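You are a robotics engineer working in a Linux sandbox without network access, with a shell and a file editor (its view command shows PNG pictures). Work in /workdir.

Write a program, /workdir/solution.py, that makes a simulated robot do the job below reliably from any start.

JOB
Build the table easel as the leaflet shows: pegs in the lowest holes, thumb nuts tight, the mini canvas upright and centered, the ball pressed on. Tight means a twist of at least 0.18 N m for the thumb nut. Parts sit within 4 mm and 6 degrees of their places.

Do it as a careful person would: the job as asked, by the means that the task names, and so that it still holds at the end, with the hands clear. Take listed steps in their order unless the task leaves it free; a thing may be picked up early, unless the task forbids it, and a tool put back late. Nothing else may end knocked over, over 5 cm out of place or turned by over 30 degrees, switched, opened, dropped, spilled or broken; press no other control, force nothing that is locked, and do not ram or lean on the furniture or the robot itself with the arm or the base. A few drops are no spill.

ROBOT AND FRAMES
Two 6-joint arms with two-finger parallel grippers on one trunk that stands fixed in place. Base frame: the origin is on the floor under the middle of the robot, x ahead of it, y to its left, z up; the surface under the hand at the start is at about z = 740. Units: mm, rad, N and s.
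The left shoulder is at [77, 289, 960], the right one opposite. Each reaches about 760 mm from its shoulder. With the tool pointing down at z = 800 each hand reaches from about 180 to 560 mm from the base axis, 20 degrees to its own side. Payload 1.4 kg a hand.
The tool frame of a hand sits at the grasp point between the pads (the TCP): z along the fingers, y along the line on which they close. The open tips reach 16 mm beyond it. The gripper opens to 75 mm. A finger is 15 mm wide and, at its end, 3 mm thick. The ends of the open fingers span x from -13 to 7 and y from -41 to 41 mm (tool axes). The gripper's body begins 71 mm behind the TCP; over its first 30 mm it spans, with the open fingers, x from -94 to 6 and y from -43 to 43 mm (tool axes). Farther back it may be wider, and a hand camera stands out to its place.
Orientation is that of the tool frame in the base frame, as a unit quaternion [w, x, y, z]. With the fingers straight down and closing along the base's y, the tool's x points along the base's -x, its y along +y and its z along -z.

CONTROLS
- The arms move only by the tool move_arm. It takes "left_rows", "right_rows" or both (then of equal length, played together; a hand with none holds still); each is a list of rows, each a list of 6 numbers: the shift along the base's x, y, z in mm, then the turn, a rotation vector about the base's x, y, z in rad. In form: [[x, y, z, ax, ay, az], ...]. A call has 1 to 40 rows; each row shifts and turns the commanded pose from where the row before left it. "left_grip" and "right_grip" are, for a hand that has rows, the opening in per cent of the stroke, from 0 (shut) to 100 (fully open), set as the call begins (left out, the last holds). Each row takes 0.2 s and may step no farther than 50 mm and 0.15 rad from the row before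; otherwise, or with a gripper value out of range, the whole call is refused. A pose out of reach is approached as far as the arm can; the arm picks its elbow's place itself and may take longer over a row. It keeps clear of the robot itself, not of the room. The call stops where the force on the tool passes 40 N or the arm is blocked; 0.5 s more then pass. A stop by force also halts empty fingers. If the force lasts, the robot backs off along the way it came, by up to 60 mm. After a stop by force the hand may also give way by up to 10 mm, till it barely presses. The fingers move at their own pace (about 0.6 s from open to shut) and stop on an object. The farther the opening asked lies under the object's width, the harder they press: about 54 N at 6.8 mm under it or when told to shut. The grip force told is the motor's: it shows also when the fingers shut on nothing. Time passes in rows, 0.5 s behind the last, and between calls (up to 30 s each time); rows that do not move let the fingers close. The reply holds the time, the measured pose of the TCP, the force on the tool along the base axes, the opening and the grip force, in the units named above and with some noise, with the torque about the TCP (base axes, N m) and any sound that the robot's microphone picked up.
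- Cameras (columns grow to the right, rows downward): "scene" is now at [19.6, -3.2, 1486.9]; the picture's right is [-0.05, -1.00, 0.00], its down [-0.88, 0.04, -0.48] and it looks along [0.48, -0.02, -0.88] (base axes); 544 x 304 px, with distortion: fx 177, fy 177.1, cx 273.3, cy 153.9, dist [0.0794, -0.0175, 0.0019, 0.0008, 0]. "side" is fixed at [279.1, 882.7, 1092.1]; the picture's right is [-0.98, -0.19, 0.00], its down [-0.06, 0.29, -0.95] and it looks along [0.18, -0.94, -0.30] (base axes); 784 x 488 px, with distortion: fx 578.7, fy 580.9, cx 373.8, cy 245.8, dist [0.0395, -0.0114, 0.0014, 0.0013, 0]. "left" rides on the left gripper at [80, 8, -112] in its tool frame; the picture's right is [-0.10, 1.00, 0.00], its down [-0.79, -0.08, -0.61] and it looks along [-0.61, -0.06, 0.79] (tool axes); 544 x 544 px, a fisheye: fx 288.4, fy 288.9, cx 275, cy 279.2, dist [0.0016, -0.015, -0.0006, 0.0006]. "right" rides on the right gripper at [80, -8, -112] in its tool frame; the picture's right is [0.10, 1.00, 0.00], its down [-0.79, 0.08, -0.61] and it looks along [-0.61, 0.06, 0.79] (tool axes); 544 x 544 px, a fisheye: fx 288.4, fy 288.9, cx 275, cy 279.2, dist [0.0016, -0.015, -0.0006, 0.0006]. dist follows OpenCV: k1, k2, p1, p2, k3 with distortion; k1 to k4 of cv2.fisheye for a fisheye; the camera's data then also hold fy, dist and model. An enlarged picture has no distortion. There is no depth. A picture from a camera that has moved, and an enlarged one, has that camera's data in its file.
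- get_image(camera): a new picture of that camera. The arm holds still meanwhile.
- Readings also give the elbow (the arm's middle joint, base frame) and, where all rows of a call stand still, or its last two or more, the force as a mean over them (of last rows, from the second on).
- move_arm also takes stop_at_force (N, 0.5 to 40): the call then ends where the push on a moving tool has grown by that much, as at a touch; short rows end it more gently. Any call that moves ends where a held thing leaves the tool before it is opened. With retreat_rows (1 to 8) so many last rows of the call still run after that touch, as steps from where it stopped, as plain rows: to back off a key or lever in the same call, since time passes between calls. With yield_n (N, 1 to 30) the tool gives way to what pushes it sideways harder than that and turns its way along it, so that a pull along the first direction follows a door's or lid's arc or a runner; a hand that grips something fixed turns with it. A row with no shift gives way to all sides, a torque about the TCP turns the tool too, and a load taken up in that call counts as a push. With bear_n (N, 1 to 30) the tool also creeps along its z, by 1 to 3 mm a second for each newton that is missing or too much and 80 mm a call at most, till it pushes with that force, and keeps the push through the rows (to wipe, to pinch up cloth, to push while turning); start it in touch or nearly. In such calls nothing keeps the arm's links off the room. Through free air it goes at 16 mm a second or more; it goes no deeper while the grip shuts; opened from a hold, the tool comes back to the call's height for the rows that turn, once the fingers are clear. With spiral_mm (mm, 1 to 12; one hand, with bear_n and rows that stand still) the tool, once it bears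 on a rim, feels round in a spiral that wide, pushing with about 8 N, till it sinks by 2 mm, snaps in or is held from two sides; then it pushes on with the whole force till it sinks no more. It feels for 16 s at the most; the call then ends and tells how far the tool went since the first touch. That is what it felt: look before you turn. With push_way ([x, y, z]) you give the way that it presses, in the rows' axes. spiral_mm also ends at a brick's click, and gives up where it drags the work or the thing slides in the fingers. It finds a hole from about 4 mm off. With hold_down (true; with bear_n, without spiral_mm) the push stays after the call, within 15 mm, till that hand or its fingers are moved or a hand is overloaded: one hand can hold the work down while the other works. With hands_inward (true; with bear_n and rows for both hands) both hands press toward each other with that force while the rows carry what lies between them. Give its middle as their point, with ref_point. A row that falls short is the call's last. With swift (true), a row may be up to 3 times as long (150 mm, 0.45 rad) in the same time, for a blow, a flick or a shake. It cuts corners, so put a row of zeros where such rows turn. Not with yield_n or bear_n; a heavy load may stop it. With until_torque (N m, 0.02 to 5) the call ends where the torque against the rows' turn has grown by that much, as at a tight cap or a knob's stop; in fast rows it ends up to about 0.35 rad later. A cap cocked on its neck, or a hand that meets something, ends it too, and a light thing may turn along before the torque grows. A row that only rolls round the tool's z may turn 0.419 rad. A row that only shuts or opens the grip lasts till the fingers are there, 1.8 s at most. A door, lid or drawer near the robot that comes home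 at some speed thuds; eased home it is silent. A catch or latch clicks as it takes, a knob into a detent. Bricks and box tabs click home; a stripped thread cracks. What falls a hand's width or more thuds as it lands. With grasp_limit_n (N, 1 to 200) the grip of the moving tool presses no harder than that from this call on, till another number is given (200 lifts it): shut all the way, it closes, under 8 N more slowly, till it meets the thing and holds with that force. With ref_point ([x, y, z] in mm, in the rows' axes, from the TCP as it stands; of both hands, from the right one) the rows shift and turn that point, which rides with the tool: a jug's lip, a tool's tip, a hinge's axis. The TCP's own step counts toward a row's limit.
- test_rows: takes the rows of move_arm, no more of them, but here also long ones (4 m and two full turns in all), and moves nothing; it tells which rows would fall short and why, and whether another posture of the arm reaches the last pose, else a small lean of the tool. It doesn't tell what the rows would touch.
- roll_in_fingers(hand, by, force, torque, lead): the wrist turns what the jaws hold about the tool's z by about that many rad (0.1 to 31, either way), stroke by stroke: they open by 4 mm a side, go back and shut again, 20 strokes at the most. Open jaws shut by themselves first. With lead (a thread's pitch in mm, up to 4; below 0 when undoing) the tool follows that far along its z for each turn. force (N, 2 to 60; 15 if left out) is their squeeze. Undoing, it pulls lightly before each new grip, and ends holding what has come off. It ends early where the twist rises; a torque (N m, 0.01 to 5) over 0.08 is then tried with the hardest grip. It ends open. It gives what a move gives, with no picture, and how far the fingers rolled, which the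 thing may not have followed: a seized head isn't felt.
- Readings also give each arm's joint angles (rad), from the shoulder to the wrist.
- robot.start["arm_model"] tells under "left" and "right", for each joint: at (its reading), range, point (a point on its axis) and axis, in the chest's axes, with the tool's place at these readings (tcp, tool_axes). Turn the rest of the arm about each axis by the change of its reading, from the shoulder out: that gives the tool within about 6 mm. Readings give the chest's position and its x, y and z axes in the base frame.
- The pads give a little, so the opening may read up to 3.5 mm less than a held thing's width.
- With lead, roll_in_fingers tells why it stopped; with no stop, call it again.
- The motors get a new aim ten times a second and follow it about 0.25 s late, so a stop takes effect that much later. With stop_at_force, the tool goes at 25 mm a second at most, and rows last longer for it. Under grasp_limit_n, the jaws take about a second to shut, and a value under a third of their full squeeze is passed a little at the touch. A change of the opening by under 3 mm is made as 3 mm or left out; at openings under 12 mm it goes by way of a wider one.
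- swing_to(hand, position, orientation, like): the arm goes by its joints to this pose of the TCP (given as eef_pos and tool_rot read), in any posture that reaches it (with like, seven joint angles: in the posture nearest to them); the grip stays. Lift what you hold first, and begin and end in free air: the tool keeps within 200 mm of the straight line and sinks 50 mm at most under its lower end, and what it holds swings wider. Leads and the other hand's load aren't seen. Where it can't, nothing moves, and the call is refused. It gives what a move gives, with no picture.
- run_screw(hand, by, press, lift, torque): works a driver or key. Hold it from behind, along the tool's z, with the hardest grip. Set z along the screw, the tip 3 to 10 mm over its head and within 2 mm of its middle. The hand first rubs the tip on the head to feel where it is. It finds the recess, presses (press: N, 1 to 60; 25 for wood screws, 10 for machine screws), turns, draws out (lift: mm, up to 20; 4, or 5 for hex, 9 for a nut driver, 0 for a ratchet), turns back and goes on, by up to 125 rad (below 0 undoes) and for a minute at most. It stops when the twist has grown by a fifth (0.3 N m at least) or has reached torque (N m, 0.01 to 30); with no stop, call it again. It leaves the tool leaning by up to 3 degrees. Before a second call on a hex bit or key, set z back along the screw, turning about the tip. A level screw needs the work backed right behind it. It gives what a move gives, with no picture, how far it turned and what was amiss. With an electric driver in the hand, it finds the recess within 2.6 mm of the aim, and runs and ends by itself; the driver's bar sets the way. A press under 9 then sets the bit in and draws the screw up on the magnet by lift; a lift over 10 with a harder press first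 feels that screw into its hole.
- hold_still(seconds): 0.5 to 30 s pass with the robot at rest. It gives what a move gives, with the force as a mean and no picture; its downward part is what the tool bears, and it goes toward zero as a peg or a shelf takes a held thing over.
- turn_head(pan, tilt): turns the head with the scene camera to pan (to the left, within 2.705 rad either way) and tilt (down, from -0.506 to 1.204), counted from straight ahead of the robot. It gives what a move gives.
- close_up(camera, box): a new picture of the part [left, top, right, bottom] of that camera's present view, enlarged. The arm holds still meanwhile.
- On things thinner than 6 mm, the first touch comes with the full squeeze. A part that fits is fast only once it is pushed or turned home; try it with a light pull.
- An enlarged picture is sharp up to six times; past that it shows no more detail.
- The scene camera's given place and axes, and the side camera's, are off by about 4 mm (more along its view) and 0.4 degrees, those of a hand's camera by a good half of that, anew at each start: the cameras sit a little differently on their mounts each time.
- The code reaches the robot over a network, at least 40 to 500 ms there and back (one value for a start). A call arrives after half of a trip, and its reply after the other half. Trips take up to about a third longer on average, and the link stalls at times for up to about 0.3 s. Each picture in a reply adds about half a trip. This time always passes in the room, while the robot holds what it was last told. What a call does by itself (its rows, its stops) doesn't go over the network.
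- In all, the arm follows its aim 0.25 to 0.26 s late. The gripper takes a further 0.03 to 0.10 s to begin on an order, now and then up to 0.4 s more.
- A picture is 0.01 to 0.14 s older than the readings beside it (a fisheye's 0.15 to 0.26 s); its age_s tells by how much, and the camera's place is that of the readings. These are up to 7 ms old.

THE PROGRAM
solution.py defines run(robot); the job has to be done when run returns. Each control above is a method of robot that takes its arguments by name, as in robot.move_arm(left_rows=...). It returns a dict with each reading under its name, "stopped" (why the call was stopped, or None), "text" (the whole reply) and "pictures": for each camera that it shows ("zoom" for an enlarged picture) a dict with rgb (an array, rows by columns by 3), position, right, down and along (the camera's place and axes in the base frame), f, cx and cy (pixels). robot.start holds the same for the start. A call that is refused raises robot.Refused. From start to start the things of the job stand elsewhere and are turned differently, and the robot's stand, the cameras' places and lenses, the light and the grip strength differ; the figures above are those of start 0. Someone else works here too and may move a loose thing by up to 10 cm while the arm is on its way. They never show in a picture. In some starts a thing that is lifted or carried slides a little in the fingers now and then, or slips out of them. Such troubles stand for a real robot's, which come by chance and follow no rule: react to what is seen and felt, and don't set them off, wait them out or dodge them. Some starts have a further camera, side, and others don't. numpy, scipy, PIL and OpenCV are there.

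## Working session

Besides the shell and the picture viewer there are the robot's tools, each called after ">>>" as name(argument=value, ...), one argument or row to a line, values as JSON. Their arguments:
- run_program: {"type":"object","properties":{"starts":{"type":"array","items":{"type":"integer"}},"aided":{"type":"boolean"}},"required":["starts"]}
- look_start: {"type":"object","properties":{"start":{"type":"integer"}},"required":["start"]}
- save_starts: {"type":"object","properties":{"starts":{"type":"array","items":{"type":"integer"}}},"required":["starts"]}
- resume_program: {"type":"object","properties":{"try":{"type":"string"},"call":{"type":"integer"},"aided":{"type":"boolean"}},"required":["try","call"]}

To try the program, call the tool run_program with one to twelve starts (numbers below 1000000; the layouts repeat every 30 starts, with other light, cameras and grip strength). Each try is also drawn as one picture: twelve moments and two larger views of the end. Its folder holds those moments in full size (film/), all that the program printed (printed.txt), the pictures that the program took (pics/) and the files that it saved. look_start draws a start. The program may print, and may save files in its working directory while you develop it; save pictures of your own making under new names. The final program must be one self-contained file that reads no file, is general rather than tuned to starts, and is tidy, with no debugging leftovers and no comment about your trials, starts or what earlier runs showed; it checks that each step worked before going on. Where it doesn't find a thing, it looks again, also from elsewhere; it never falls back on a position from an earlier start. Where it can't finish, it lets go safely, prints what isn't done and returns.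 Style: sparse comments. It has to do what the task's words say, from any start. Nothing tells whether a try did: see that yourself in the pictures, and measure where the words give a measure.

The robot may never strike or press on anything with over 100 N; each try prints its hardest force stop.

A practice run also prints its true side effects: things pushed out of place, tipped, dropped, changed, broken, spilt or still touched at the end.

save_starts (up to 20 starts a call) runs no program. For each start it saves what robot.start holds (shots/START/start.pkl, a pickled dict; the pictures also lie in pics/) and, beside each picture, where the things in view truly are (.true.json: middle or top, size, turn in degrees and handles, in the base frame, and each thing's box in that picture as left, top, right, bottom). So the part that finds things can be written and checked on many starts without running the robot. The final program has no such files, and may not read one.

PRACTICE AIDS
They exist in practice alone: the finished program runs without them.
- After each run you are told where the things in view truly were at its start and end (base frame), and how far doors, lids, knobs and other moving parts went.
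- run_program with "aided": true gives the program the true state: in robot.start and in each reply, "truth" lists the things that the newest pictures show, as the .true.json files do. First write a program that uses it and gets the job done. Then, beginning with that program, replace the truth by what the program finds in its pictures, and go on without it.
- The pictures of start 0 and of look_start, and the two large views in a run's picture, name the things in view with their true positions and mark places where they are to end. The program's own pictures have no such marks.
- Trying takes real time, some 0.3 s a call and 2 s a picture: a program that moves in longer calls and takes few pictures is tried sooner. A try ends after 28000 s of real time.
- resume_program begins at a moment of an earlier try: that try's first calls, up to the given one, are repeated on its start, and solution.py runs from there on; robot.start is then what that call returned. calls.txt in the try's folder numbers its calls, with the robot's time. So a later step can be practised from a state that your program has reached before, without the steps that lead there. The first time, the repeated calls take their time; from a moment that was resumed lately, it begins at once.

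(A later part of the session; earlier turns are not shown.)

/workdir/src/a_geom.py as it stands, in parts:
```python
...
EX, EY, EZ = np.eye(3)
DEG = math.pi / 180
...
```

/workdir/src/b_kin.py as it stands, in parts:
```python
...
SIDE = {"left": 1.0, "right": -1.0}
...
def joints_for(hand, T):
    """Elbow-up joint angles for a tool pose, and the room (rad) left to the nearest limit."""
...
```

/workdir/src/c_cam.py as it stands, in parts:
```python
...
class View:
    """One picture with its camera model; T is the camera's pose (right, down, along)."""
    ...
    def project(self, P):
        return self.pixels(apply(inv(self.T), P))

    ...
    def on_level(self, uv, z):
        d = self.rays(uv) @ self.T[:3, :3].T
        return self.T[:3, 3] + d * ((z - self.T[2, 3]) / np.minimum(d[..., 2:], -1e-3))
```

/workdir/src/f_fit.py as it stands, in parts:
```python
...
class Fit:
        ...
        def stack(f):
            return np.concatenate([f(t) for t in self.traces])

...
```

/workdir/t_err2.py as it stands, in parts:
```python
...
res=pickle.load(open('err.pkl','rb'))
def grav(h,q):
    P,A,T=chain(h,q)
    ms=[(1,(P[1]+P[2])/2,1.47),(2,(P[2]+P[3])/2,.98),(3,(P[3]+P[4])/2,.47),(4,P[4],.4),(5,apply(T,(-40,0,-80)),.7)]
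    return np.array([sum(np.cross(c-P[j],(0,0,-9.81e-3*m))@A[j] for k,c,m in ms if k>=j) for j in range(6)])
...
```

```bash
cd /workdir && cat geo.py geo.json t_fing.py; cat t_err2.py
```

```text
# parametric models for measuring
G=dict(f0=3.,r00=4.,fo=105.,fl=87.5,fc=.8,lean=8.0, by=-22.0, bz=45.6, bw=17.0, bh=34.0, bl=95.0, fi=85.0, fh=16.0, r0=58.0, r1=78.0, rh=14.0, s=65.0, sa=8.5, sb=8.5, ma=11.8, mb=6.8,
  l_y=13.5,l_a=9.0,l_b=9.0,l_ma=11.8,l_mb=6.8,l_w=28.0,l_r=-1.0,l_g=12.0,l_lip=-23.0,l_lh=18.0,
  r_w=14.5,r_a=3.7,r_ma=11.8,r_mb=6.6,
  c_y=13.2,c_a=11.8,c_b=6.6,c_lip=23.0,c_lh=7.0,c_h=27.0,c_w=29.0,
  u_len=150.0,u_c=1.5,u_cz=3.0,u_tc=1.5,u_tcz=1.5,u_h0=42.0,u_dh=18.0,u_r=3.4,u_sr=3.0,u_top=176.0,
  m_len=246.0,m_cx=2.5,m_cy=1.5,m_cz=6.0,m_tc=1.0,m_r=4.0,m_top=256.0,
  p_h=14.0,p_r=3.0,p_t=4.0,p_tr=2.0,p_len=38.0,
  n_r=13.0,n_z=4.0,n_cr=9.0,n_hr=3.0,n_c=1.0,n_h=14.0,b_r=13.0,b_z=10.0)
def rbox(xs,ys,zs,c):
    m=np.array([sum(xs),sum(ys),sum(zs)])/2
    return [np.array(p)-np.sign(p-m)*c*(1-e) for p in [np.array((x,y,z)) for x in xs for y in ys for z in zs] for e in np.eye(3)]
def models(g):
    g=type('g',(),g); M={}
    B=shift(0,g.by,g.bz)@turn(EX,-g.lean*DEG)
    s=Shape(WOOD).box((-g.bl,g.bl),(-g.bw,g.bw),(-g.bh,0),T=B)
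    for k in(-1,1): s.solid(rbox((k*g.fi,k*g.fo),(-g.fl,g.fl),(g.f0,g.fh),g.fc),smooth=.5).slot(g.sa,g.sb,B@shift(k*g.s))
    s.solid(rbox((-g.fi,g.fi),(g.r0,g.r1),(g.r00,g.rh),g.fc),smooth=.5).slot(g.ma,g.mb,B); M['easel base']=s
    s=Shape(WOOD).box((-110,110),(g.l_r,g.l_w),(0,20)).box((-110,110),(-g.l_w,g.l_r),(0,g.l_g)).box((-110,110),(-g.l_w,g.l_lip),(g.l_g,g.l_lh)).slot(g.l_ma,g.l_mb,shift(0,g.l_y,20))
    for k in(-1,1): s.slot(g.l_a,g.l_b,shift(k*g.s,g.l_y,20))
    M['canvas ledge']=s
    s=Shape(WOOD).box((-85,85),(-g.r_w,g.r_w),(0,16)).slot(g.r_ma,g.r_mb,shift(0,0,16))
    for k in(-1,1): s.slot(g.r_a,g.r_a,shift(k*g.s,0,16))
    M['cross rail']=s
    s=Shape(WOOD).box((-25,25),(-g.c_w,g.c_w),(g.c_lh,g.c_h)).slot(g.c_a,g.c_b,shift(0,g.c_y,g.c_h))
    for k in(-1,1): s.box((-25,25),(k*g.c_lip,k*g.c_w),(0,g.c_lh))
    M['canvas clamp']=s
    s=Shape(WOOD).bar([(8-g.u_c,8-g.u_c,0),(8,8,g.u_cz),(8,8,g.u_len-g.u_tcz),(8-g.u_tc,8-g.u_tc,g.u_len)],smooth=.8).lathe([(g.u_sr,g.u_len),(g.u_sr,g.u_top)],n=12,tint=STEEL)
    for i in range(3):
        for k in(-1,1): s.bore(g.u_r,shift(0,k*8,g.u_h0+i*g.u_dh)@turn(EX,-k*math.pi/2))
    M['easel upright']=s
    M['easel mast']=Shape(BROWN).bar([(11-g.m_cx,6-g.m_cy,0),(11,6,g.m_cz),(11,6,g.m_len-g.m_tc),(11-g.m_tc,6-g.m_tc,g.m_len)],smooth=.8).lathe([(g.m_r,g.m_len),(g.m_r,g.m_top)],n=16)
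    M['ledge peg']=Shape(RED).lathe([(7,0),(7,g.p_h)]).lathe([(g.p_r,g.p_h),(g.p_r,g.p_len-g.p_t),(g.p_tr,g.p_len)],n=16)
    M['thumb nut']=Shape(BRASS).lathe([(g.n_r,g.n_z),(g.n_r,g.n_h-g.n_c),(g.n_r-g.n_c,g.n_h)],n=24,smooth=.8).lathe([(g.n_cr,0),(g.n_cr,g.n_z)]).bore(g.n_hr,shift(0,0,g.n_h))
    M['mast ball']=Shape(RED).lathe([(g.b_r*math.cos(a),g.b_z+g.b_r*math.sin(a)) for a in np.linspace(-.87,1.5,12)],n=24)
    return {k:v.done() for k,v in M.items()}
def truth_pose(t):
    T=pose(t['centre'],rot(EZ*t['yaw']*DEG)@rot(EX*t['tilt']*DEG))
    if t['name']=='ledge peg': T=T@turn(EX,math.pi)
    return T@shift(0,0,-t['size'][2]/2)
def overlay(fit,view,scale=1):
    im=cv2.resize(view.rgb,None,fx=scale,fy=scale,interpolation=cv2.INTER_CUBIC)
    for t in fit.traces:
        if t.view is not view: continue
        uv=t.uv+t.offsets()[:,None]*t.across
        for p,h in zip((uv+.5)*scale-.5,t.hit):
            cv2.circle(im,tuple(int(round(c*16)) for c in p),14,(0,255,0) if h>.3 else (255,0,255),-1,cv2.LINE_AA,4)
    return im
{"f0": 3.769866994273576, "r00": 5.513845280509917, "fo": 104.9154899324123, "fl": 87.30842806355147, "fc": 0.8, "lean": 9.88067797148548, "by": -22.671073548050284, "bz": 45.0, "bw": 17.041774551778044, "bh": 29.76896454868597, "bl": 105.06479958057956, "fi": 83.35205248290544, "fh": 20.59828879969577, "r0": 57.71879611846341, "r1": 79.36662400892727, "rh": 18.476530189782455, "s": 65.09156287809043, "sa": 8.224413878518472, "sb": 8.235115909892432, "ma": 11.214327285412079, "mb": 6.268017348631733, "l_y": 13.894366233428425, "l_a": 8.942906621176766, "l_b": 8.661143260646087, "l_ma": 11.914098092319982, "l_mb": 6.846558506988932, "l_w": 27.950064700027163, "l_r": -0.7468739210010836, "l_g": 11.898555499623166, "l_lip": -22.05653647167985, "l_lh":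 19.599281853791318, "r_w": 14.47176255849745, "r_a": 3.677671290982345, "r_ma": 11.855202969510039, "r_mb": 6.703858537313055, "c_y": 12.977782519897021, "c_a": 11.677109939569412, "c_b": 6.575095837280005, "c_lip": 23.199941874264983, "c_lh": 7.15138611991287, "c_h": 27.0, "c_w": 28.95946181030987, "u_len": 148.40497972149288, "u_c": 1.5152918790588605, "u_cz": 3.1307184942004467, "u_tc": 1.2093314680450737, "u_tcz": 3.3666164722202487, "u_h0": 41.857405568420056, "u_dh": 19.905509942822547, "u_r": 2.98876650166203, "u_sr": 2.8050220934302814, "u_top": 176.0, "m_len": 247.43302033296837, "m_cx": 2.883967341075226, "m_cy": 2.551887646997157, "m_cz": 7.080483536720836, "m_tc": 1.6376530039189974, "m_r": 3.8841771436999246, "m_top": 256.0, "p_h": 13.169263706146015, "p_r": 2.737268496828987, "p_t": 3.0608517964180675, "p_tr": 1.6734547808408058, "p_len": 38.0, "n_r": 12.67878549919008, "n_z": 4.217539833801688, "n_cr": 7.659399778494351, "n_hr": 3.2428563324828485, "n_c": 0.6453457299410642, "n_h": 14.0, "b_r": 12.949914423356644, "b_z": 10.0}import pickle,sys,time,json,os,glob
for f in ('a_geom','b_kin','c_cam','d_shape','f_fit'): exec(open(f'src/{f}.py').read())
exec(open('geo.py').read())
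np.set_printoptions(precision=2,suppress=True,linewidth=160)
F=dict(zt=16.,xf=6.,xf2=6.,xr=-8.,t0=2.,z1=-7.,t1=6.,xr1=-26.,z2=-46.,t2=23.,i0=0.,i1=0.3,i2=1.8,xr2=-52.,xo=0.)
def fingers(p,gap):
    p=type('p',(),p); s=Shape(BLACK)
    for k in(-1,1):
        g=gap/2
        L=[(p.zt,p.xf,p.xr,p.i0,p.t0),(p.z1,(p.xf*2+p.xf2)/3,p.xr1,p.i1,p.t1),(p.z2,p.xf2,p.xr2,p.i2,p.t2)]
        for a in (L[:2],L[1:]):
            s.solid([(x,k*(g+y),z) for z,xf,xr,i,t in a for x in(xf,xr) for y in(i,t)],smooth=-1)
        s.box((-95,6),(k*(g+1),k*(g+24)),(-68,p.z2),seen=False)
    s.box((-95,7),(-45,45),(-88,-60),seen=False)
    return s.done()
jobs=[]
for s in range(20):
    d=pickle.load(open(f'shots/{s}/start.pkl','rb'))
    for h in SIDE:
        v=View(d['pictures'][h]); T=chain(h,np.array(d['arm_model'][h]['at'])[[0,1,3,4,5,6]])[2]
        v.node=Node(inv(T)@v.T,play=[1.5,1.5,2.5,.2,.2,.2]); jobs.append(dict(vs=[v],gap=75,h=h))
for r,z,z2,hp,hz in pickle.load(open('runs/007_start0/grip.pkl','rb'))[:3]:
    T=from_reading(r['left_eef_pos'],r['left_tool_rot']); v=View(hz); v.node=Node(inv(T)@v.T,play=[1.5,1.5,2.5,.2,.2,.2]); jobs.append(dict(vs=[v],gap=r['left_finger_gap'],h='z'))
truth,out,mount=pickle.load(open('runs/006_start3/views.pkl','rb'))
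for o in out:
    if o['name']=='easel base':
        v=View(o['pics'][-1]); v.node=Node(mount[o['hand']],play=[1.5,1.5,2.5,.2,.2,.2]); jobs.append(dict(vs=[v],gap=75,h='z'))
for h in SIDE: print(h,np.mean([j['vs'][0].node.T for j in jobs if j['h']==h],0).round(4).tolist(),np.std([j['vs'][0].node.T[:3,3] for j in jobs if j['h']==h],0))
keys=list(F); F0=dict(F)
for it in range(6):
    H=np.eye(len(keys))/1.5**2; H[0,0]=100; g=H@np.array([F0[k]-F[k] for k in keys])
    for j in jobs:
        sh=fingers(F,j['gap']); b=Node(np.eye(4),shape=sh); f=j['f']=Fit(j['vs'],[b],reach=3,rounds=2); t=f.traces[0]; j['q']=f.quality(b)
        off=t.offsets(); r=t.at-off[:,None]; p=t.score*np.exp(-.5*(r/np.maximum(1.2,.5*t.scale)[:,None])**2)
        k=p.argmax(1); r=r[np.arange(len(k)),k]; w=p.max(1)*t.worth*np.minimum(1,t.pace/t.scale/3)/np.maximum(.5,.15*t.scale)**2
        P0=t.P.copy(); J=[]
        for k in keys:
            V=fingers({**F,k:F[k]+.01},j['gap']).verts; e=sh.edges[t.edge]
            t.P=V[e[:,0]]+(V[e[:,1]]-V[e[:,0]])*t.part[:,None]; J.append((t.offsets()-off)/.01)
        t.P=P0; n=j['vs'][0].node; Jx=[]
        for i in range(6):
            n.x[i]+=1e-3; Jx.append((t.offsets()-off)*1e3); n.x[i]-=1e-3
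        J=np.array(J).T; Jx=np.array(Jx).T
        A=(Jx.T*w)@Jx+np.eye(6); Bm=(J.T*w)@Jx
        H+=(J.T*w)@J-Bm@np.linalg.solve(A,Bm.T); g+=(J.T*w)@r-Bm@np.linalg.solve(A,(Jx.T*w)@r-n.x)
    for k,x in zip(keys,np.linalg.solve(H,g)): F[k]+=x
print({k:round(float(v),2) for k,v in F.items()})
D=np.array([j['vs'][0].node.play@j['vs'][0].node.x for j in jobs]); D[:,3:]/=DEG
print(D[:40].mean(0),D[:40].std(0),np.mean([j['q'] for j in jobs])); print(D[[0,40,41,42,6,49,50,51,7,43,44]])
cv2.imwrite('tmp/a.png',np.hstack([overlay(jobs[i]['f'],jobs[i]['vs'][0]) for i in(41,42,52)])[...,::-1])
import pickle,sys
for f in ('a_geom','b_kin'): exec(open(f'src/{f}.py').read())
from scipy.optimize import least_squares
np.set_printoptions(precision=2,suppress=True,linewidth=190)
res=pickle.load(open('err.pkl','rb'))
def grav(h,q):
    P,A,T=chain(h,q)
    ms=[(1,(P[1]+P[2])/2,1.47),(2,(P[2]+P[3])/2,.98),(3,(P[3]+P[4])/2,.47),(4,P[4],.4),(5,apply(T,(-40,0,-80)),.7)]
    return np.array([sum(np.cross(c-P[j],(0,0,-9.81e-3*m))@A[j] for k,c,m in ms if k>=j) for j in range(6)])
def feats(h,o,prev):
    q=joints_for(h,o['read'])[0]; P,A,T=chain(h,q); p=T[:3,3]
    J=np.array([np.r_[np.cross(A[j],p-P[j]),A[j]] for j in range(6)]).T
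    tau=grav(h,q); dq=np.sign(q-joints_for(h,prev['read'])[0])
    qc=joints_for(h,o['cmd'])[0]
    sk=lambda v:np.array([[0,-v[2],v[1]],[v[2],0,-v[0]],[-v[1],v[0],0]])
    R=T[:3,:3]; Z=np.zeros((3,3))
    F=dict(off=J*DEG,tool=np.block([[R,Z],[Z,R*DEG]]),base=np.block([[np.eye(3),-sk(p-(450,100,740))*DEG],[Z,np.eye(3)*DEG]]),
      grav=(J*tau*DEG)[:,1:],sgn=(J*np.tanh(tau/.05)*DEG)[:,1:],back=J*dq*DEG,gain=J*(q-(0.3,.5,1.5,.8,1.57,0))*DEG,
      len=np.array([np.r_[unit(P[j+1]-P[j]),0,0,0] for j in (1,2,3)]).T, sin=np.hstack([J*np.sin(q),J*np.cos(q)])*DEG)
    return F,q,J,tau
if __name__=='__main__':
  for s in res:
    for h in SIDE:
        D=[o for o in res[s] if o['hand']==h]; L=[(o,feats(h,o,D[max(i-1,0)])) for i,o in enumerate(D) if o['q']>.7]
        E=np.array([gap_between(o['read'],o['true']) for o,_ in L]); W=np.array([1,1,1,3/DEG,3/DEG,3/DEG])
        print(s,h,'raw rms',np.sqrt((E[:,:3]**2).sum(1).mean()).round(1),(np.sqrt((E[:,3:]**2).sum(1).mean())/DEG).round(2))
        for keys in (['off'],['off','base','tool'],['off','base','tool','grav'],['off','base','tool','grav','sgn'],['off','base','tool','grav','back'],['off','base','tool','grav','gain'],['off','base','tool','grav','sgn','back','gain','len']):
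            A=np.vstack([np.hstack([f[0][k] for k in keys])*W[:,None] for _,f in L]); b=(E*W).ravel()
            x=np.linalg.solve(A.T@A+np.eye(A.shape[1])*.1,A.T@b); r=(b-A@x).reshape(-1,6)/W
            print('   ','+'.join(keys).ljust(40),np.sqrt((r[:,:3]**2).sum(1).mean()).round(2),(np.sqrt((r[:,3:]**2).sum(1).mean())/DEG).round(2))
        i=0
        if s!=17:
          for k in keys: n=L[0][1][0][k].shape[1]; print('      ',k,x[i:i+n],end=''); i+=n
        print()
```

View /workdir/start0/pics/000_scene.png

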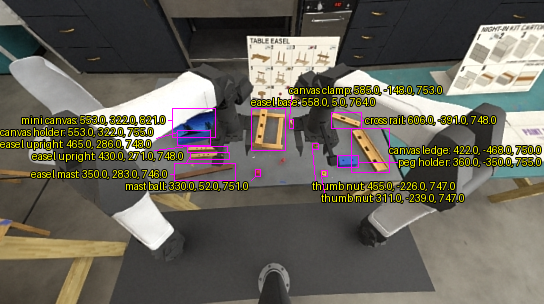

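View /workdir/start0/pics/000_side.png

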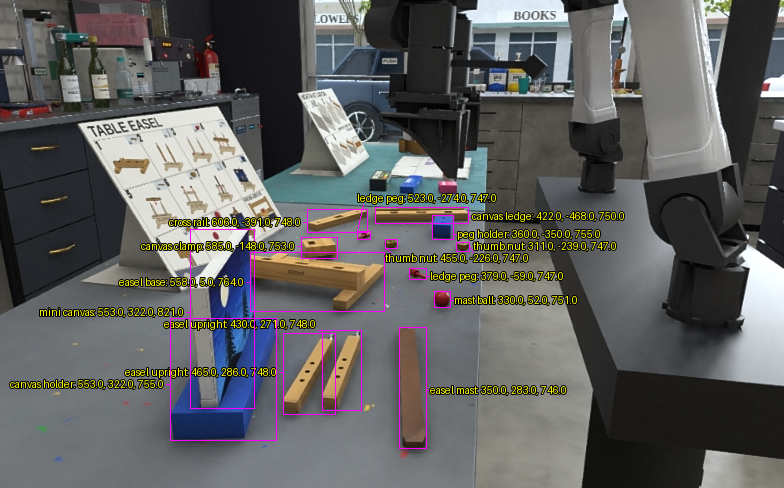

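```bash
cd /workdir && cat exp5.py; cat shots/0/pics/000_scene.true.json | head -c 3000; ls runs/008_start1 runs/008_start1/pics | head -30; cat t_err1.py
```

```text
import pickle
def run(robot):
    st=dict(robot.start); truth=st['truth']
    cmd={h:from_reading(st[h+'_eef_pos'],st[h+'_tool_rot']) for h in SIDE}
    mount={h:inv(cmd[h])@View(st['pictures'][h]).T for h in SIDE}
    def path(h,T):
        q0=joints_for(h,cmd[h])[0]; q1=joints_for(h,T)[0]
        n=int(np.abs(q1-q0).max()/0.075)+2
        return [chain(h,q0+(q1-q0)*i/n) for i in range(1,n+1)]
    def goq(h,T):
        rows=[]
        for _,_,Ti in path(h,T):
            rows.append(list(gap_between(cmd[h],Ti))); cmd[h]=Ti
        rows+=[[0]*6]*2
        while rows:
            r=robot.move_arm(**{h+'_rows':rows[:40]}); rows=rows[40:]
        return r
    def safe(P,T):
        pts=np.vstack([apply(T,[(0,40,16),(0,-40,16),(100,0,-112),(-100,50,-57),(-100,-50,-57)]),P[3:]-(0,0,60)])
        return all(p[2]>(930 if p[1]>300 and p[0]>480 else 810) and p[0]<600 and p[0]>170 for p in pts)
    rng=np.random.default_rng(1); out=[]
    home={h:chain(h,np.array([-0.7,0,1.5,1.4,1.57,0]))[2] for h in SIDE}
    for h in SIDE: goq(h,home[h])
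    c=np.array([t for t in truth if t['name']=='easel base'][0]['centre'])
    for h in SIDE:
        for i in range(26):
            for _ in range(200000):
                w=unit(np.r_[rng.normal(size=2)*1.2,1]); dd=rng.uniform(190,380)
                C=frame(c+dd*w,-w,rng.normal(size=3))@turn(EX,-rng.uniform(.3,.7))@turn(EY,rng.uniform(-.4,.4))
                T=C@inv(mount[h]); q,room=joints_for(h,T)
                if room>.1 and (i==0 or all(safe(P,Ti) for P,_,Ti in path(h,T))) and safe(chain(h,q)[0],T) and (i or T[2,3]>950): break
            else: continue
            for k in range(2 if i%4==0 else 1):
                if k:
                    q2=q+rng.choice([-1,1],6)*0.02; T=chain(h,q2)[2]
                r=goq(h,T)
                out.append(dict(hand=h,cmd=cmd[h],r={k:v for k,v in r.items() if k!='pictures'},pic=robot.get_image(camera=h)['pictures'][h]))
        goq(h,moved(cmd[h],EZ*20)); goq(h,home[h])
    pickle.dump((truth,out,mount),open('views.pkl','wb'))
{"time_s": 0.0, "things": [{"name": "easel base", "centre": [558.0, 5.0, 764.0], "size": [210.0, 175.0, 48.0], "yaw": 171.0, "tilt": 0, "foot_top_z": [740.0, 788.0], "box": [251, 108, 285, 150]}, {"name": "easel upright", "centre": [430.0, 271.0, 748.0], "size": [16.0, 16.0, 176.0], "yaw": 2.0, "tilt": 90, "foot_top_z": [740.0, 756.0], "box": [190, 152, 229, 159]}, {"name": "ledge peg", "centre": [523.0, -274.0, 747.0], "size": [14.0, 14.0, 38.0], "yaw": -21.0, "tilt": 90, "foot_top_z": [740.0, 754.0]}, {"name": "easel upright", "centre": [465.0, 286.0, 748.0], "size": [16.0, 16.0, 176.0], "yaw": 0.0, "tilt": 90, "foot_top_z": [740.0, 756.0], "box": [187, 146, 227, 152]}, {"name": "ledge peg", "centre": [379.0, -59.0, 747.0], "size": [14.0, 14.0, 38.0], "yaw": 47.0, "tilt": 90, "foot_top_z": [740.0,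 754.0]}, {"name": "canvas ledge", "centre": [422.0, -468.0, 750.0], "size": [220.0, 56.0, 20.0], "yaw": 13.0, "tilt": 0, "foot_top_z": [740.0, 760.0], "box": [351, 128, 389, 172]}, {"name": "cross rail", "centre": [606.0, -391.0, 748.0], "size": [170.0, 29.0, 16.0], "yaw": -120.0, "tilt": 0, "foot_top_z": [740.0, 756.0], "box": [331, 112, 361, 128]}, {"name": "easel mast", "centre": [350.0, 283.0, 746.0], "size": [22.0, 12.0, 256.0], "yaw": 9.0, "tilt": 90, "foot_top_z": [740.0, 752.0], "box": [174, 163, 235, 180]}, {"name": "mini canvas", "centre": [553.0, 322.0, 821.0], "size": [200.0, 150.0, 18.0], "yaw": -78.0, "tilt": 90, "foot_top_z": [746.0, 896.0], "box": [172, 108, 215, 137]}, {"name": "canvas clamp", "centre": [585.0, -148.0, 753.0], "size": [50.0, 58.0, 27.0], "yaw": -62.0, "tilt": 0, "foot_top_z": [740.0, 767.0], "box": [289, 119, 293, 128]}, {"name": "thumb nut", "centre": [455.0, -226.0, 747.0], "size": [26.0, 26.0, 14.0], "yaw": 110.0, "tilt": 0, "foot_top_z": [740.0, 754.0], "box": [312, 143, 318, 149]}, {"name": "thumb nut", "centre": [311.0, -239.0, 747.0], "size": [26.0, 26.0, 14.0], "yaw": -123.0, "tilt": 0, "foot_top_z": [740.0, 754.0], "box": [321, 170, 327, 176]}, {"name": "mast ball", "centre": [330.0, 52.0, 751.0], "size": [26.0, 26.0, 23.0], "yaw": 50.0, "tilt": 0, "foot_top_z": [740.0, 763.0], "box": [255, 169, 260, 176]}, {"name": "peg holder", "centre": [360.0, -350.0, 755.0], "size": [80.0, 40.0, 30.0], "yaw": -90.0, "tilt": 0, "foot_top_z": [740.0, 770.0], "box": [337, 155, 358, 167]}, {"name": "canvas holder", "centre": [553.0, 322.0, 755.0], "size": [220.0, 70.0, 30.0], "yaw": -78.0, "tilt": 0, "foot_top_z": [740.0, 770.0], "box": [177, 130, 210, 145]}]}runs/008_start1:
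calls.txt
film
film.png
pics
printed.txt
solution.py
views.pkl

runs/008_start1/pics:
000_left.json
000_left.png
000_right.json
000_right.png
000_scene.json
000_scene.png
000_side.json
000_side.png
005_left.json
005_left.png
008_left.json
008_left.png
010_left.json
010_left.png
013_left.json
013_left.png
016_left.json
016_left.png
020_left.json
020_left.png
import pickle,sys,time,json,os,glob
for f in ('a_geom','b_kin','c_cam','d_shape','f_fit'): exec(open(f'src/{f}.py').read())
exec(open('geo.py').read()); G.update(json.load(open('geo.json'))); M=models(G)
np.set_printoptions(precision=1,suppress=True,linewidth=160)
res={}
for s in (9,1,17):
    truth,out,mount=pickle.load(open(f'runs/008_start{s}/views.pkl','rb'))
    B=[Node(truth_pose(t),shape=M[t['name']]) for t in truth if t['name'] in M]
    for o in out:
        h=o['hand']; v=o['v']=View(o['pic']); T=v.T@inv(mount[h])
        o['n']=Node(T,play=[6,6,6,3,3,3]); v.node=Node(mount[h],o['n'])
        Fit([v],B[:1],B,reach=40,rounds=2); f=Fit([v],B,reach=8); o['q']=f.quality(B[0])
    good=[o for o in out if o['q']>.6]
    for it in range(4):
        for o in out: o['n'].T=o['n'].world(); o['n'].loosen()
        for b in B:
            if b is B[0]: continue
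            T=b.world(); b.T=T; L=np.zeros((6,3)); L[:3,0]=T[0,:3]; L[:3,1]=T[1,:3]; L[3:,2]=T[2,:3]*DEG; b.loosen(L*.5,b.shape.centre)
            Fit([o['v'] for o in good[::2]],[b],B,reach=2.5,rounds=1); b.T=b.world(); b.loosen()
        for o in out:
            o['n'].loosen([6,6,6,3,3,3]); f=Fit([o['v']],B,reach=3,rounds=2); o['q']=f.quality(B[0])
            T=o['n'].world(); o['cov']=f.spread(lambda:gap_between(T,o['n'].world()))
    res[s]=[dict(hand=o['hand'],read=o['v'].T@inv(mount[o['hand']]),true=o['n'].world(),cov=o['cov'],q=o['q'],r=o['r'],cmd=o['cmd']) for o in out]
    print(s,len(out),len(good),np.median([np.sqrt(np.diag(o['cov']))/[1,1,1,DEG,DEG,DEG] for o in good],0)*10)
pickle.dump(res,open('err.pkl','wb'))
```

```bash
cd /workdir && python t_err2.py | cut -c1-700 | grep -v "^    off" ; cat > t_lag.py <<'E'
import pickle,json
exec(open('t_err2.py').read().split("if __name__")[0])
for s in res:
  for h in SIDE:
    D=[o for o in res[s] if o['hand']==h]
    Q=np.array([joints_for(h,o['read'])[0] for o in D]); C=np.array([joints_for(h,o['cmd'])[0] for o in D])
    tau=np.array([grav(h,q) for q in Q]); sg=np.sign(np.diff(C,axis=0)); e=(Q-C)[1:]/DEG
    out=[]
    for j in range(6):
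        A=np.c_[np.ones(len(e)),sg[:,j],tau[1:,j],sg[:,j]*abs(tau[1:,j])]; x=np.linalg.lstsq(A,e[:,j],rcond=1e-3)[0]
        out.append(f"{x.round(2)} {e[:,j].std():.2f}>{(e[:,j]-A@x).std():.2f}")
    print(s,h); print('  '+'\n  '.join(out))
  break
print([ (json.load(open(f'shots/{s}/pics/000_scene.true.json'))['things'][0]['foot_top_z'][0]) for s in range(20)])
E
python t_lag.py; python - <<'E'
import pickle
truth,out,mount=pickle.load(open('/workdir/runs/008_start9/views.pkl','rb'))
print(out[3]['r'])
d=pickle.load(open('/workdir/shots/0/start.pkl','rb')); print(d.keys())
E
```

```text
9 left raw rms 15.8 6.46
       off [ 0.88 -0.25  0.49 -5.87 -0.32  0.83]       base [-13.65   6.66   5.23   0.07  -0.95   1.48]       tool [-0.93 -1.2  -0.2   0.04  0.09  0.09]       grav [ 0.07 -0.12  0.25  1.    0.07]       sgn [-0.25  0.49  0.03  0.28  0.85]       back [-0.1  -0.02  0.   -0.   -0.05  0.03]       gain [ 0.31 -0.17 -0.22 -0.27  0.36  0.  ]       len [ 0.25 -0.01 -2.36]
9 right raw rms 22.2 5.38
       off [-2.16  0.74  0.17  3.43 -1.76  1.77]       base [ 4.04  3.56  2.14 -0.52 -1.13  1.78]       tool [ 0.3   1.93 -2.37  0.04 -0.15  0.28]       grav [-0.05 -0.06  0.4  -1.25 -0.01]       sgn [ 0.74  0.17 -0.05  0.07 -0.45]       back [-0.11 -0.03 -0.02  0.   -0.02 -0.05]       gain [-0.27 -0.03 -0.37 -0.09 -0.73  0.03]       len [2.78 0.4  0.38]
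1 left raw rms 15.1 6.82
       off [-0.41  0.82  0.05  2.57  1.48 -0.79]       base [13.26 -6.58 -0.95  0.49 -0.62 -1.07]       tool [-0.48 -1.3   0.9   0.01 -0.27  1.79]       grav [-0.13  0.07  0.38  0.05  0.01]       sgn [ 0.82  0.05  2.35  0.11 -0.12]       back [-0.14 -0.01 -0.01 -0.06 -0.08 -0.01]       gain [-0.28  0.59 -0.41  0.05 -0.1  -0.03]       len [ 3.72  3.3  -0.81]
1 right raw rms 5.6 1.88
       off [ 0.07 -1.11  0.59 -0.73  0.64  1.15]       base [-0.1  -0.08  2.98 -0.05 -0.92 -0.08]       tool [-0.64  1.17 -0.23 -0.26 -0.01  0.25]       grav [ 0.23 -0.14  0.21 -0.04 -0.04]       sgn [-1.11  0.59 -0.73  0.09 -0.65]       back [-0.15 -0.03 -0.02 -0.01 -0.04 -0.03]       gain [ 0.24 -0.86  0.22 -0.04 -0.08 -0.21]       len [-1.07 -1.22  0.02]
17 left raw rms 11.4 3.49

17 right raw rms 11.3 3.39

9 left
  [0.05 0.02 0.   0.  ] 0.24>0.24
  [-0.07  0.16 -0.01 -0.04] 0.33>0.30
  [-0.22  0.67  0.06 -0.18] 0.40>0.34
  [-0.02 -0.2   0.39  0.15] 0.36>0.29
  [ 0.02 -0.29 -0.05  0.44] 0.24>0.17
  [-0.03 -0.32  1.5   3.57] 0.44>0.33
9 right
  [-0.15 -0.03  0.    0.  ] 0.15>0.15
  [ 0.26  0.14 -0.02 -0.03] 0.29>0.23
  [-3.43  1.24  0.69 -0.23] 0.46>0.39
  [ 0.13 -0.27 -0.53  0.12] 0.31>0.27
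  [-0.07 -0.06 -0.38 -0.51] 0.24>0.19
  [ 0.01 -0.19 -1.5  -2.27] 0.26>0.16
[740.0, 740.0, 740.0, 740.0, 740.0, 740.0, 740.0, 740.0, 740.0, 740.0, 740.0, 740.0, 740.0, 740.0, 740.0, 740.0, 740.0, 740.0, 740.0, 740.0]
{'stopped': None, 'text': "time: 25.1\nleft_eef_pos: [417.3, 190.3, 924.8]\nleft_tool_rot: [0.254, -0.46, 0.835, 0.163]\nleft_wrist_force: [-2.5, 1.1, 0.5]\nleft_mean force: [-2.92, 1.56, -0.42]\nleft_wrist_torque: [0.02, -0.03, 0.02]\nleft_finger_gap: 75.1\nleft_gripper_force: 0.1\nleft_joint angles: [0.459, 0.386, 0.0, 1.604, 1.124, 2.182, 1.456]\nleft_elbow: [166.9, 247.1, 1204.8]\nright_eef_pos: [270.8, -478.5, 1056.9]\nright_tool_rot: [0.114, 0.338, 0.933, -0.041]\nright_wrist_force: [-0.3, -0.3, -0.1]\nright_mean force: [0.23, 0.24, -0.06]\nright_wrist_torque: [-0.04, -0.01, 0.0]\nright_finger_gap: 75.1\nright_gripper_force: 0.1\nright_joint angles: [-0.702, 0.002, 0.0, 1.499, 1.396, 1.569, -0.007]\nright_elbow: [75.9, -313.1, 1224.0]\nleft joints allow a turn about the tool's z of: [3.665, -0.524]\nchest position: [-0.1, 0.1, 960.0]\nchest axes: [[1.0, 0.0, 0.0], [0.0, 1.0, 0.0], [0.0, 0.0, 1.0]]\nhead pan, tilt: [0.405, 1.131]", 'time': 25.1, 'left_eef_pos': [417.3, 190.3, 924.8], 'left_tool_rot': [0.254, -0.46, 0.835, 0.163], 'left_wrist_force': [-2.5, 1.1, 0.5], 'left_mean force': [-2.92, 1.56, -0.42], 'left_wrist_torque': [0.02, -0.03, 0.02], 'left_finger_gap': 75.1, 'left_gripper_force': 0.1, 'left_joint angles': [0.459, 0.386, 0.0, 1.604, 1.124, 2.182, 1.456], 'left_elbow': [166.9, 247.1, 1204.8], 'right_eef_pos': [270.8, -478.5, 1056.9], 'right_tool_rot': [0.114, 0.338, 0.933, -0.041], 'right_wrist_force': [-0.3, -0.3, -0.1], 'right_mean force': [0.23, 0.24, -0.06], 'right_wrist_torque': [-0.04, -0.01, 0.0], 'right_finger_gap': 75.1, 'right_gripper_force':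 0.1, 'right_joint angles': [-0.702, 0.002, 0.0, 1.499, 1.396, 1.569, -0.007], 'right_elbow': [75.9, -313.1, 1224.0], "left joints allow a turn about the tool's z of": [3.665, -0.524], 'chest position': [-0.1, 0.1, 960.0], 'chest axes': [[1.0, 0.0, 0.0], [0.0, 1.0, 0.0], [0.0, 0.0, 1.0]], 'head pan, tilt': [0.405, 1.131], 'truth': [{'name': 'easel base', 'centre': [402.0, 237.0, 764.0], 'size': [210.0, 175.0, 48.0], 'yaw': -124.0, 'tilt': 0, 'foot_top_z': [740.0, 788.0]}, {'name': 'easel upright', 'centre': [498.0, 482.0, 748.0], 'size': [16.0, 16.0, 176.0], 'yaw': -1.0, 'tilt': 90, 'foot_top_z': [740.0, 756.0]}, {'name': 'ledge peg', 'centre': [312.0, -65.0, 747.0], 'size': [14.0, 14.0, 38.0], 'yaw': 113.0, 'tilt': 90, 'foot_top_z': [740.0, 754.0]}, {'name': 'easel upright', 'centre': [407.0, 483.0, 748.0], 'size': [16.0, 16.0, 176.0], 'yaw': 9.0, 'tilt': 90, 'foot_top_z': [740.0, 756.0]}, {'name': 'ledge peg', 'centre': [618.0, -171.0, 747.0], 'size': [14.0, 14.0, 38.0], 'yaw': -94.0, 'tilt': 90, 'foot_top_z': [740.0, 754.0]}, {'name': 'canvas ledge', 'centre': [430.0, 24.0, 750.0], 'size': [220.0, 56.0, 20.0], 'yaw': -167.0, 'tilt': 0, 'foot_top_z': [740.0, 760.0]}, {'name': 'cross rail', 'centre': [435.0, -72.0, 748.0], 'size': [170.0, 29.0, 16.0], 'yaw': 178.0, 'tilt': 0, 'foot_top_z': [740.0, 756.0]}, {'name': 'easel mast', 'centre': [329.0, 561.0, 746.0], 'size': [22.0, 12.0, 256.0], 'yaw': 1.0, 'tilt': 90, 'foot_top_z': [740.0, 752.0]}, {'name': 'mini canvas', 'centre': [678.0, 510.0, 821.0], 'size': [200.0, 150.0, 18.0], 'yaw': -118.0, 'tilt': 90, 'foot_top_z': [746.0, 896.0]}, {'name': 'canvas clamp', 'centre': [363.0, -250.0, 753.0], 'size': [50.0, 58.0, 27.0], 'yaw': -109.0, 'tilt': 0, 'foot_top_z': [740.0, 767.0]}, {'name': 'thumb nut', 'centre': [629.0, 191.0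, 747.0], 'size': [26.0, 26.0, 14.0], 'yaw': -11.0, 'tilt': 0, 'foot_top_z': [740.0, 754.0]}, {'name': 'thumb nut', 'centre': [650.0, -69.0, 747.0], 'size': [26.0, 26.0, 14.0], 'yaw': -12.0, 'tilt': 0, 'foot_top_z': [740.0, 754.0]}, {'name': 'mast ball', 'centre': [645.0, 244.0, 751.0], 'size': [26.0, 26.0, 23.0], 'yaw': 34.0, 'tilt': 0, 'foot_top_z': [740.0, 763.0]}, {'name': 'wine charm box', 'centre': [380.0, -590.0, 753.0], 'size': [60.0, 50.0, 26.0], 'yaw': -82.0, 'tilt': 0, 'foot_top_z': [740.0, 766.0]}, {'name': 'peg holder', 'centre': [360.0, -150.0, 755.0], 'size': [80.0, 40.0, 30.0], 'yaw': -90.0, 'tilt': 0, 'foot_top_z': [740.0, 770.0]}, {'name': 'varnish jar', 'centre': [380.0, -690.0, 760.0], 'size': [44.0, 44.0, 41.0], 'yaw': -90.0, 'tilt': 0, 'foot_top_z': [740.0, 781.0]}]}
dict_keys(['stopped', 'text', 'time', 'left_eef_pos', 'left_tool_rot', 'left_wrist_force', 'left_wrist_torque', 'left_finger_gap', 'left_gripper_force', 'left_joint angles', 'left_elbow', 'right_eef_pos', 'right_tool_rot', 'right_wrist_force', 'right_wrist_torque', 'right_finger_gap', 'right_gripper_force', 'right_joint angles', 'right_elbow', 'chest position', 'chest axes', 'head pan, tilt', 'pictures', 'arm_model'])
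```

```bash
cd /workdir && ls pics tmp; python - <<'E'
import pickle,json
for f in ('a_geom','b_kin','c_cam'): exec(open(f'src/{f}.py').read())
np.set_printoptions(precision=0,suppress=True)
d=pickle.load(open('shots/0/start.pkl','rb')); v=View(d['pictures']['scene'])
for z in (880,893,900): print(z,v.on_level(np.array([[272,190],[200,188],[350,192],[130,200],[430,203],[165,245],[380,238]]),z))
for s in range(20):
    T=json.load(open(f'shots/{s}/pics/000_scene.true.json'))['things']
    out=[]
    for t in T:
        c=np.array(t['centre'][:2]); 
        dl,dr=np.linalg.norm(c-(60,300)),np.linalg.norm(c-(60,-300))
        if t['name']=='mini canvas':
            n=np.array([-math.sin(t['yaw']*DEG),math.cos(t['yaw']*DEG)]); out.append(f"canvas plane {n@(c-(60,300)):.0f} d {dl:.0f}")
        elif min(dl,dr)>560 and t['name'].split()[0] in('easel','ledge','canvas','cross','thumb','mast') and 'holder' not in t['name']:
            r=c-((60,300) if dl<dr else (60,-300)); a=(t['yaw']-math.atan2(r[1],r[0])/DEG+90)%180-90
            out.append(f"{t['name'].split()[-1]} {min(dl,dr):.0f}/{a:.0f}")
    print(s,out)
E
```

```text
pics:

tmp:
a.png
b.png
g0.png
g1.png
g2.png
g3.png
o00.png
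o01.png
o02.png
o03.png
o04.png
o05.png
o06.png
o07.png
o08.png
o09.png
o10.png
o11.png
o12.png
o13.png
o14.png
o15.png
o16.png
o17.png
o18.png
o19.png
o20.png
o21.png
o22.png
o23.png
o24.png
o25.png
o26.png
o27.png
o28.png
o29.png
o30.png
o31.png
o32.png
o33.png
o34.png
o35.png
o36.png
o37.png
o38.png
o39.png
o40.png
o41.png
o42.png
o43.png
o44.png
o45.png
o46.png
o47.png
o48.png
o49.png
o50.png
o51.png
o52.png
880 [[ 207.   -8.  880.]
 [ 229.  243.  880.]
 [ 189. -276.  880.]
 [ 202.  461.  880.]
 [ 146. -518.  880.]
 [  61.  315.  880.]
 [  48. -326.  880.]]
893 [[ 203.   -8.  893.]
 [ 224.  237.  893.]
 [ 186. -270.  893.]
 [ 198.  451.  893.]
 [ 143. -507.  893.]
 [  60.  309.  893.]
 [  48. -319.  893.]]
900 [[ 201.   -8.  900.]
 [ 222.  235.  900.]
 [ 184. -267.  900.]
 [ 196.  446.  900.]
 [ 142. -501.  900.]
 [  60.  305.  900.]
 [  47. -315.  900.]]
0 ['base 579/22', 'canvas plane 487 d 493']
1 ['canvas plane 659 d 681', 'clamp 706/88', 'ball 676/-24']
2 ['canvas plane 666 d 666']
3 ['canvas plane 377 d 565', 'clamp 572/-56']
4 ['canvas plane 461 d 624', 'clamp 563/61']
5 ['canvas plane 579 d 584', 'nut 565/-72', 'ball 608/12']
6 ['canvas plane 575 d 576', 'clamp 612/41', 'nut 581/-89', 'nut 687/-18']
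7 ['canvas plane 376 d 480', 'nut 602/4', 'ball 626/65']
8 ['canvas plane 526 d 526']
9 ['peg 573/73', 'canvas plane 447 d 653', 'nut 579/-0', 'nut 634/-33', 'ball 588/39']
10 ['peg 567/-80', 'canvas plane 485 d 487']
11 ['canvas plane 445 d 486']
12 ['peg 568/-28', 'canvas plane 559 d 581']
13 ['peg 638/38', 'canvas plane 623 d 652', 'nut 648/-27']
14 ['canvas plane 398 d 502']
15 ['canvas plane 447 d 533']
16 ['peg 623/13', 'canvas plane 627 d 641', 'clamp 648/-8', 'nut 608/-57']
17 ['canvas plane 537 d 537', 'nut 566/58']
18 ['canvas plane 543 d 550']
19 ['canvas plane 345 d 489']
```

```bash
cd /workdir && python - <<'E'
import pickle,json
for f in ('a_geom','b_kin','c_cam'): exec(open(f'src/{f}.py').read())
d=pickle.load(open('shots/0/start.pkl','rb'))
ims=[]
for c,k in (('scene',1.8),('side',1.249)):
    v=View(d['pictures'][c]); im=cv2.resize(v.rgb,None,fx=k,fy=k,interpolation=cv2.INTER_CUBIC); im=(255*(im/255.)**.6).astype(np.uint8)
    for z,col in((893,(255,0,0)),):
        for x in(100,150,200):
            P=np.array([(x,y,z) for y in np.linspace(-500,500,21)])
            for p in v.project(P): cv2.circle(im,tuple(((p+.5)*k).astype(int).tolist()),2,col,-1)
    ims.append(im[:,:979])
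cv2.imwrite('tmp/a.png',np.vstack(ims)[...,::-1])
E
```

```text
(no output)
```

View /workdir/tmp/a.png

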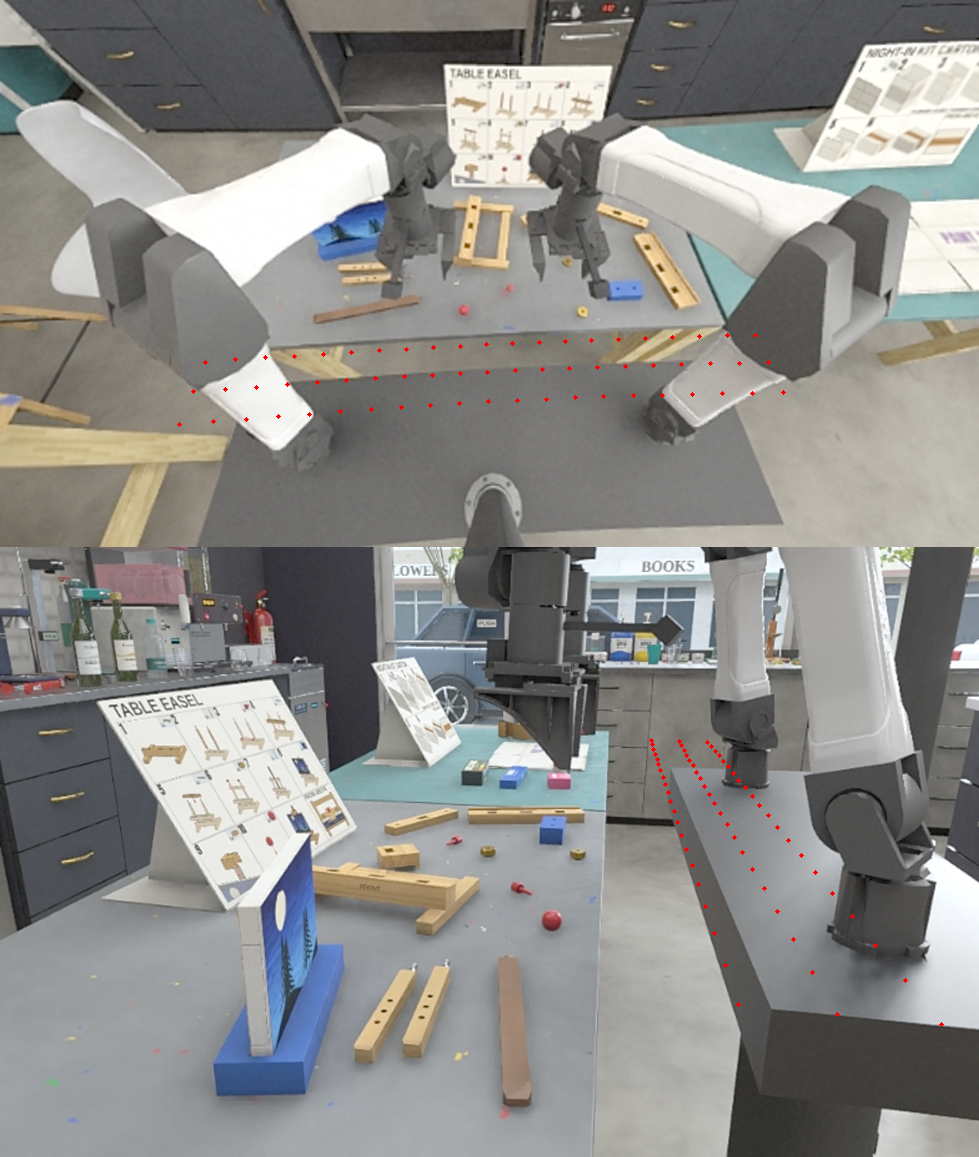

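```bash
cd /workdir && python - <<'E'
import pickle,json
for f in ('a_geom','b_kin','c_cam'): exec(open(f'src/{f}.py').read())
np.set_printoptions(precision=0,suppress=True)
d=pickle.load(open('shots/0/start.pkl','rb')); v=View(d['pictures']['scene']); w=View(d['pictures']['side'])
for z in (850,860,870,880): print(z,v.on_level(np.array([[490,367],[720,360],[780,523]])/1.8,z).tolist(),w.on_level(np.array([[772,1010-547],[672,770-547]])/1.249,z).round())
# leaflet
print(v.on_level(np.array([[452,186]])/1.8,745), v.on_level(np.array([[444,66],[611,67]])/1.8,1005), w.on_level(np.array([[231,905-547],[356,830-547]])/1.249,745))
for z in (960,980,1005): print(z,v.on_level(np.array([[444,66],[611,67]])/1.8,z).round().tolist(), w.on_level(np.array([[97,700-547],[277,680-547]])/1.249,z).round().tolist())
E
mkdir -p old && cp src/*.py old/
cat > src/b_kin.py <<'E'


# ---------------------------------------------------------------- arm kinematics

UPPER, FORE, FORE_BEND, WRIST, HAND, CRANK = 264.0, 252.24, 0.2402, 74.0, 166.4, 44.0
Q_LOW = np.array([-2.583, -1.535, 0.035, -1.535, 0.035, -2.059])
Q_HIGH = np.array([3.019, 2.059, 3.054, 1.535, 3.106, 2.059])
SIDE = {"left": 1.0, "right": -1.0}


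def chain(hand, q):
    """Joint points, joint axes and tool pose for six joint angles (or a stack of them)."""
    s = SIDE[hand]
    q = np.moveaxis(np.asarray(q, float), -1, 0)[..., None]
    out = np.cos(q[0]) * EX - s * np.sin(q[0]) * EY
    n = s * np.sin(q[0]) * EX + np.cos(q[0]) * EY

    def way(a):
        return np.sin(a) * out + np.cos(a) * EZ

    root = 0 * out + (60.0, 300.0 * s, 960.0)
    shoulder = root + 20 * out
    elbow = shoulder + UPPER * way(q[1])
    knuckle = elbow + FORE * way(q[1] + q[2] - FORE_BEND)
    pitch, tilt, roll = q[1] + q[2] + q[3], s * (q[4] - math.pi / 2), -s * q[5]
    d, a = way(pitch), way(pitch - math.pi / 2)
    wrist = knuckle + WRIST * d
    z, y0 = np.cos(tilt) * d + np.sin(tilt) * n, np.cos(tilt) * n - np.sin(tilt) * d
    x, y = np.sin(roll) * y0 - np.cos(roll) * a, np.cos(roll) * y0 + np.sin(roll) * a
    tool = np.zeros(out.shape[:-1] + (4, 4))
    tool[..., :3, :] = np.stack([x, y, z, wrist + HAND * z + CRANK * x], -1)
    tool[..., 3, 3] = 1
    points = np.stack([root, shoulder, elbow, knuckle, wrist, wrist], -2)
    return points, np.stack([0 * out - s * EZ, n, n, n, s * a, -s * z], -2), tool


def joints_for(hand, T):
    """Elbow-up joint angles for a tool pose (or a stack), and the room (rad) left to the nearest limit."""
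    s = SIDE[hand]
    x, z = T[..., :3, 0], T[..., :3, 2]
    w = T[..., :3, 3] - HAND * z - CRANK * x - (60.0, 300.0 * s, 960.0)
    az = np.arctan2(w[..., 1], w[..., 0])

    def in_arm_plane(v):
        return (v[..., 0] * np.cos(az) + v[..., 1] * np.sin(az), v[..., 1] * np.cos(az) - v[..., 0] * np.sin(az),
                v[..., 2])

    (z_out, z_side, z_up), (x_out, x_side, x_up) = in_arm_plane(z), in_arm_plane(x)
    tilt, pitch = np.arcsin(np.clip(z_side, -1, 1)), np.arctan2(z_out, z_up) % (2 * math.pi)
    sin, cos = np.sin(pitch), np.cos(pitch)
    r, h = np.hypot(w[..., 0], w[..., 1]) - 20 - WRIST * sin, w[..., 2] - WRIST * cos
    span = np.hypot(r, h)
    bend = np.arccos(np.clip((span ** 2 - UPPER ** 2 - FORE ** 2) / (2 * UPPER * FORE), -1, 1))
    q2 = np.arctan2(r, h) - np.arctan2(FORE * np.sin(bend), UPPER + FORE * np.cos(bend))
    q3 = bend + FORE_BEND
    roll = np.arctan2(np.cos(tilt) * x_side - z_side * (sin * x_out + cos * x_up), cos * x_out - sin * x_up)
    q = np.stack([-s * az, q2, q3, pitch - q2 - q3, math.pi / 2 + s * tilt, -s * roll], -1)
    return q, np.minimum(np.minimum(q - Q_LOW, Q_HIGH - q).min(-1), (UPPER + FORE - span) / 100)
E
python - <<'E'
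import time
A={}; B={}
for f in ('a_geom','b_kin'): exec(open(f'/workdir/old/{f}.py').read(),A); exec(open(f'/workdir/src/{f}.py').read(),B)
import numpy as np
rng=np.random.default_rng(0); q=rng.uniform([-1,0,.5,-1,.3,-2],[1,1.5,2.5,1.4,2.8,2],(50,6))
for h in A['SIDE']:
    b=B['chain'](h,q)
    print([max(abs(A['chain'](h,q[i])[k]-b[k][i]).max() for i in range(50)) for k in range(3)], abs(B['joints_for'](h,b[2])[0]-np.array([A['joints_for'](h,T)[0] for T in b[2]])).max())
t=time.time(); [B['chain'](h,q[0]) for _ in range(1000)]; print(time.time()-t); t=time.time(); [B['joints_for'](h,b[2][0]) for _ in range(1000)]; print(time.time()-t)
E
```

```text
850 [[166.9621271623975, -6.5745513498760975, 850.0], [164.58267090923275, -450.425560645686, 850.0], [-79.07734965070344, -437.2635905682067, 850.0]] [[ 162.  421.  850.]
 [ 162. -441.  850.]]
860 [[164.64838674533993, -6.521567343754633, 860.0], [162.3062904584676, -443.40364887546014, 860.0], [-77.52801145552831, -430.4483355742013, 860.0]] [[ 167.  440.  860.]
 [ 167. -386.  860.]]
870 [[162.33464632828236, -6.468583337633167, 870.0], [160.02991000770245, -436.38173710523427, 870.0], [-75.97867326035319, -423.63308058019584, 870.0]] [[ 172.  459.  870.]
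 [ 172. -331.  870.]]
880 [[160.02090591122476, -6.415599331511703, 880.0], [157.75352955693728, -429.35982533500834, 880.0], [-74.4293350651781, -416.8178255861904, 880.0]] [[ 177.  478.  880.]
 [ 177. -277.  880.]]
[[755.  86. 745.]] [[ 911.   78. 1005.]
 [ 879. -350. 1005.]] [[ 752.   68.  745.]
 [ 713. -315.  745.]]
960 [[994.0, 85.0, 960.0], [960.0, -382.0, 960.0]] [[1225.0, -354.0, 960.0], [1139.0, -942.0, 960.0]]
980 [[957.0, 82.0, 980.0], [924.0, -368.0, 980.0]] [[1082.0, -167.0, 980.0], [1008.0, -665.0, 980.0]]
1005 [[911.0, 78.0, 1005.0], [879.0, -350.0, 1005.0]] [[903.0, 67.0, 1005.0], [846.0, -320.0, 1005.0]]
[np.float64(0.0), np.float64(0.0), np.float64(0.0)] 4.440892098500626e-16
[np.float64(0.0), np.float64(0.0), np.float64(0.0)] 4.440892098500626e-16
0.05588030815124512
0.03673529624938965
```

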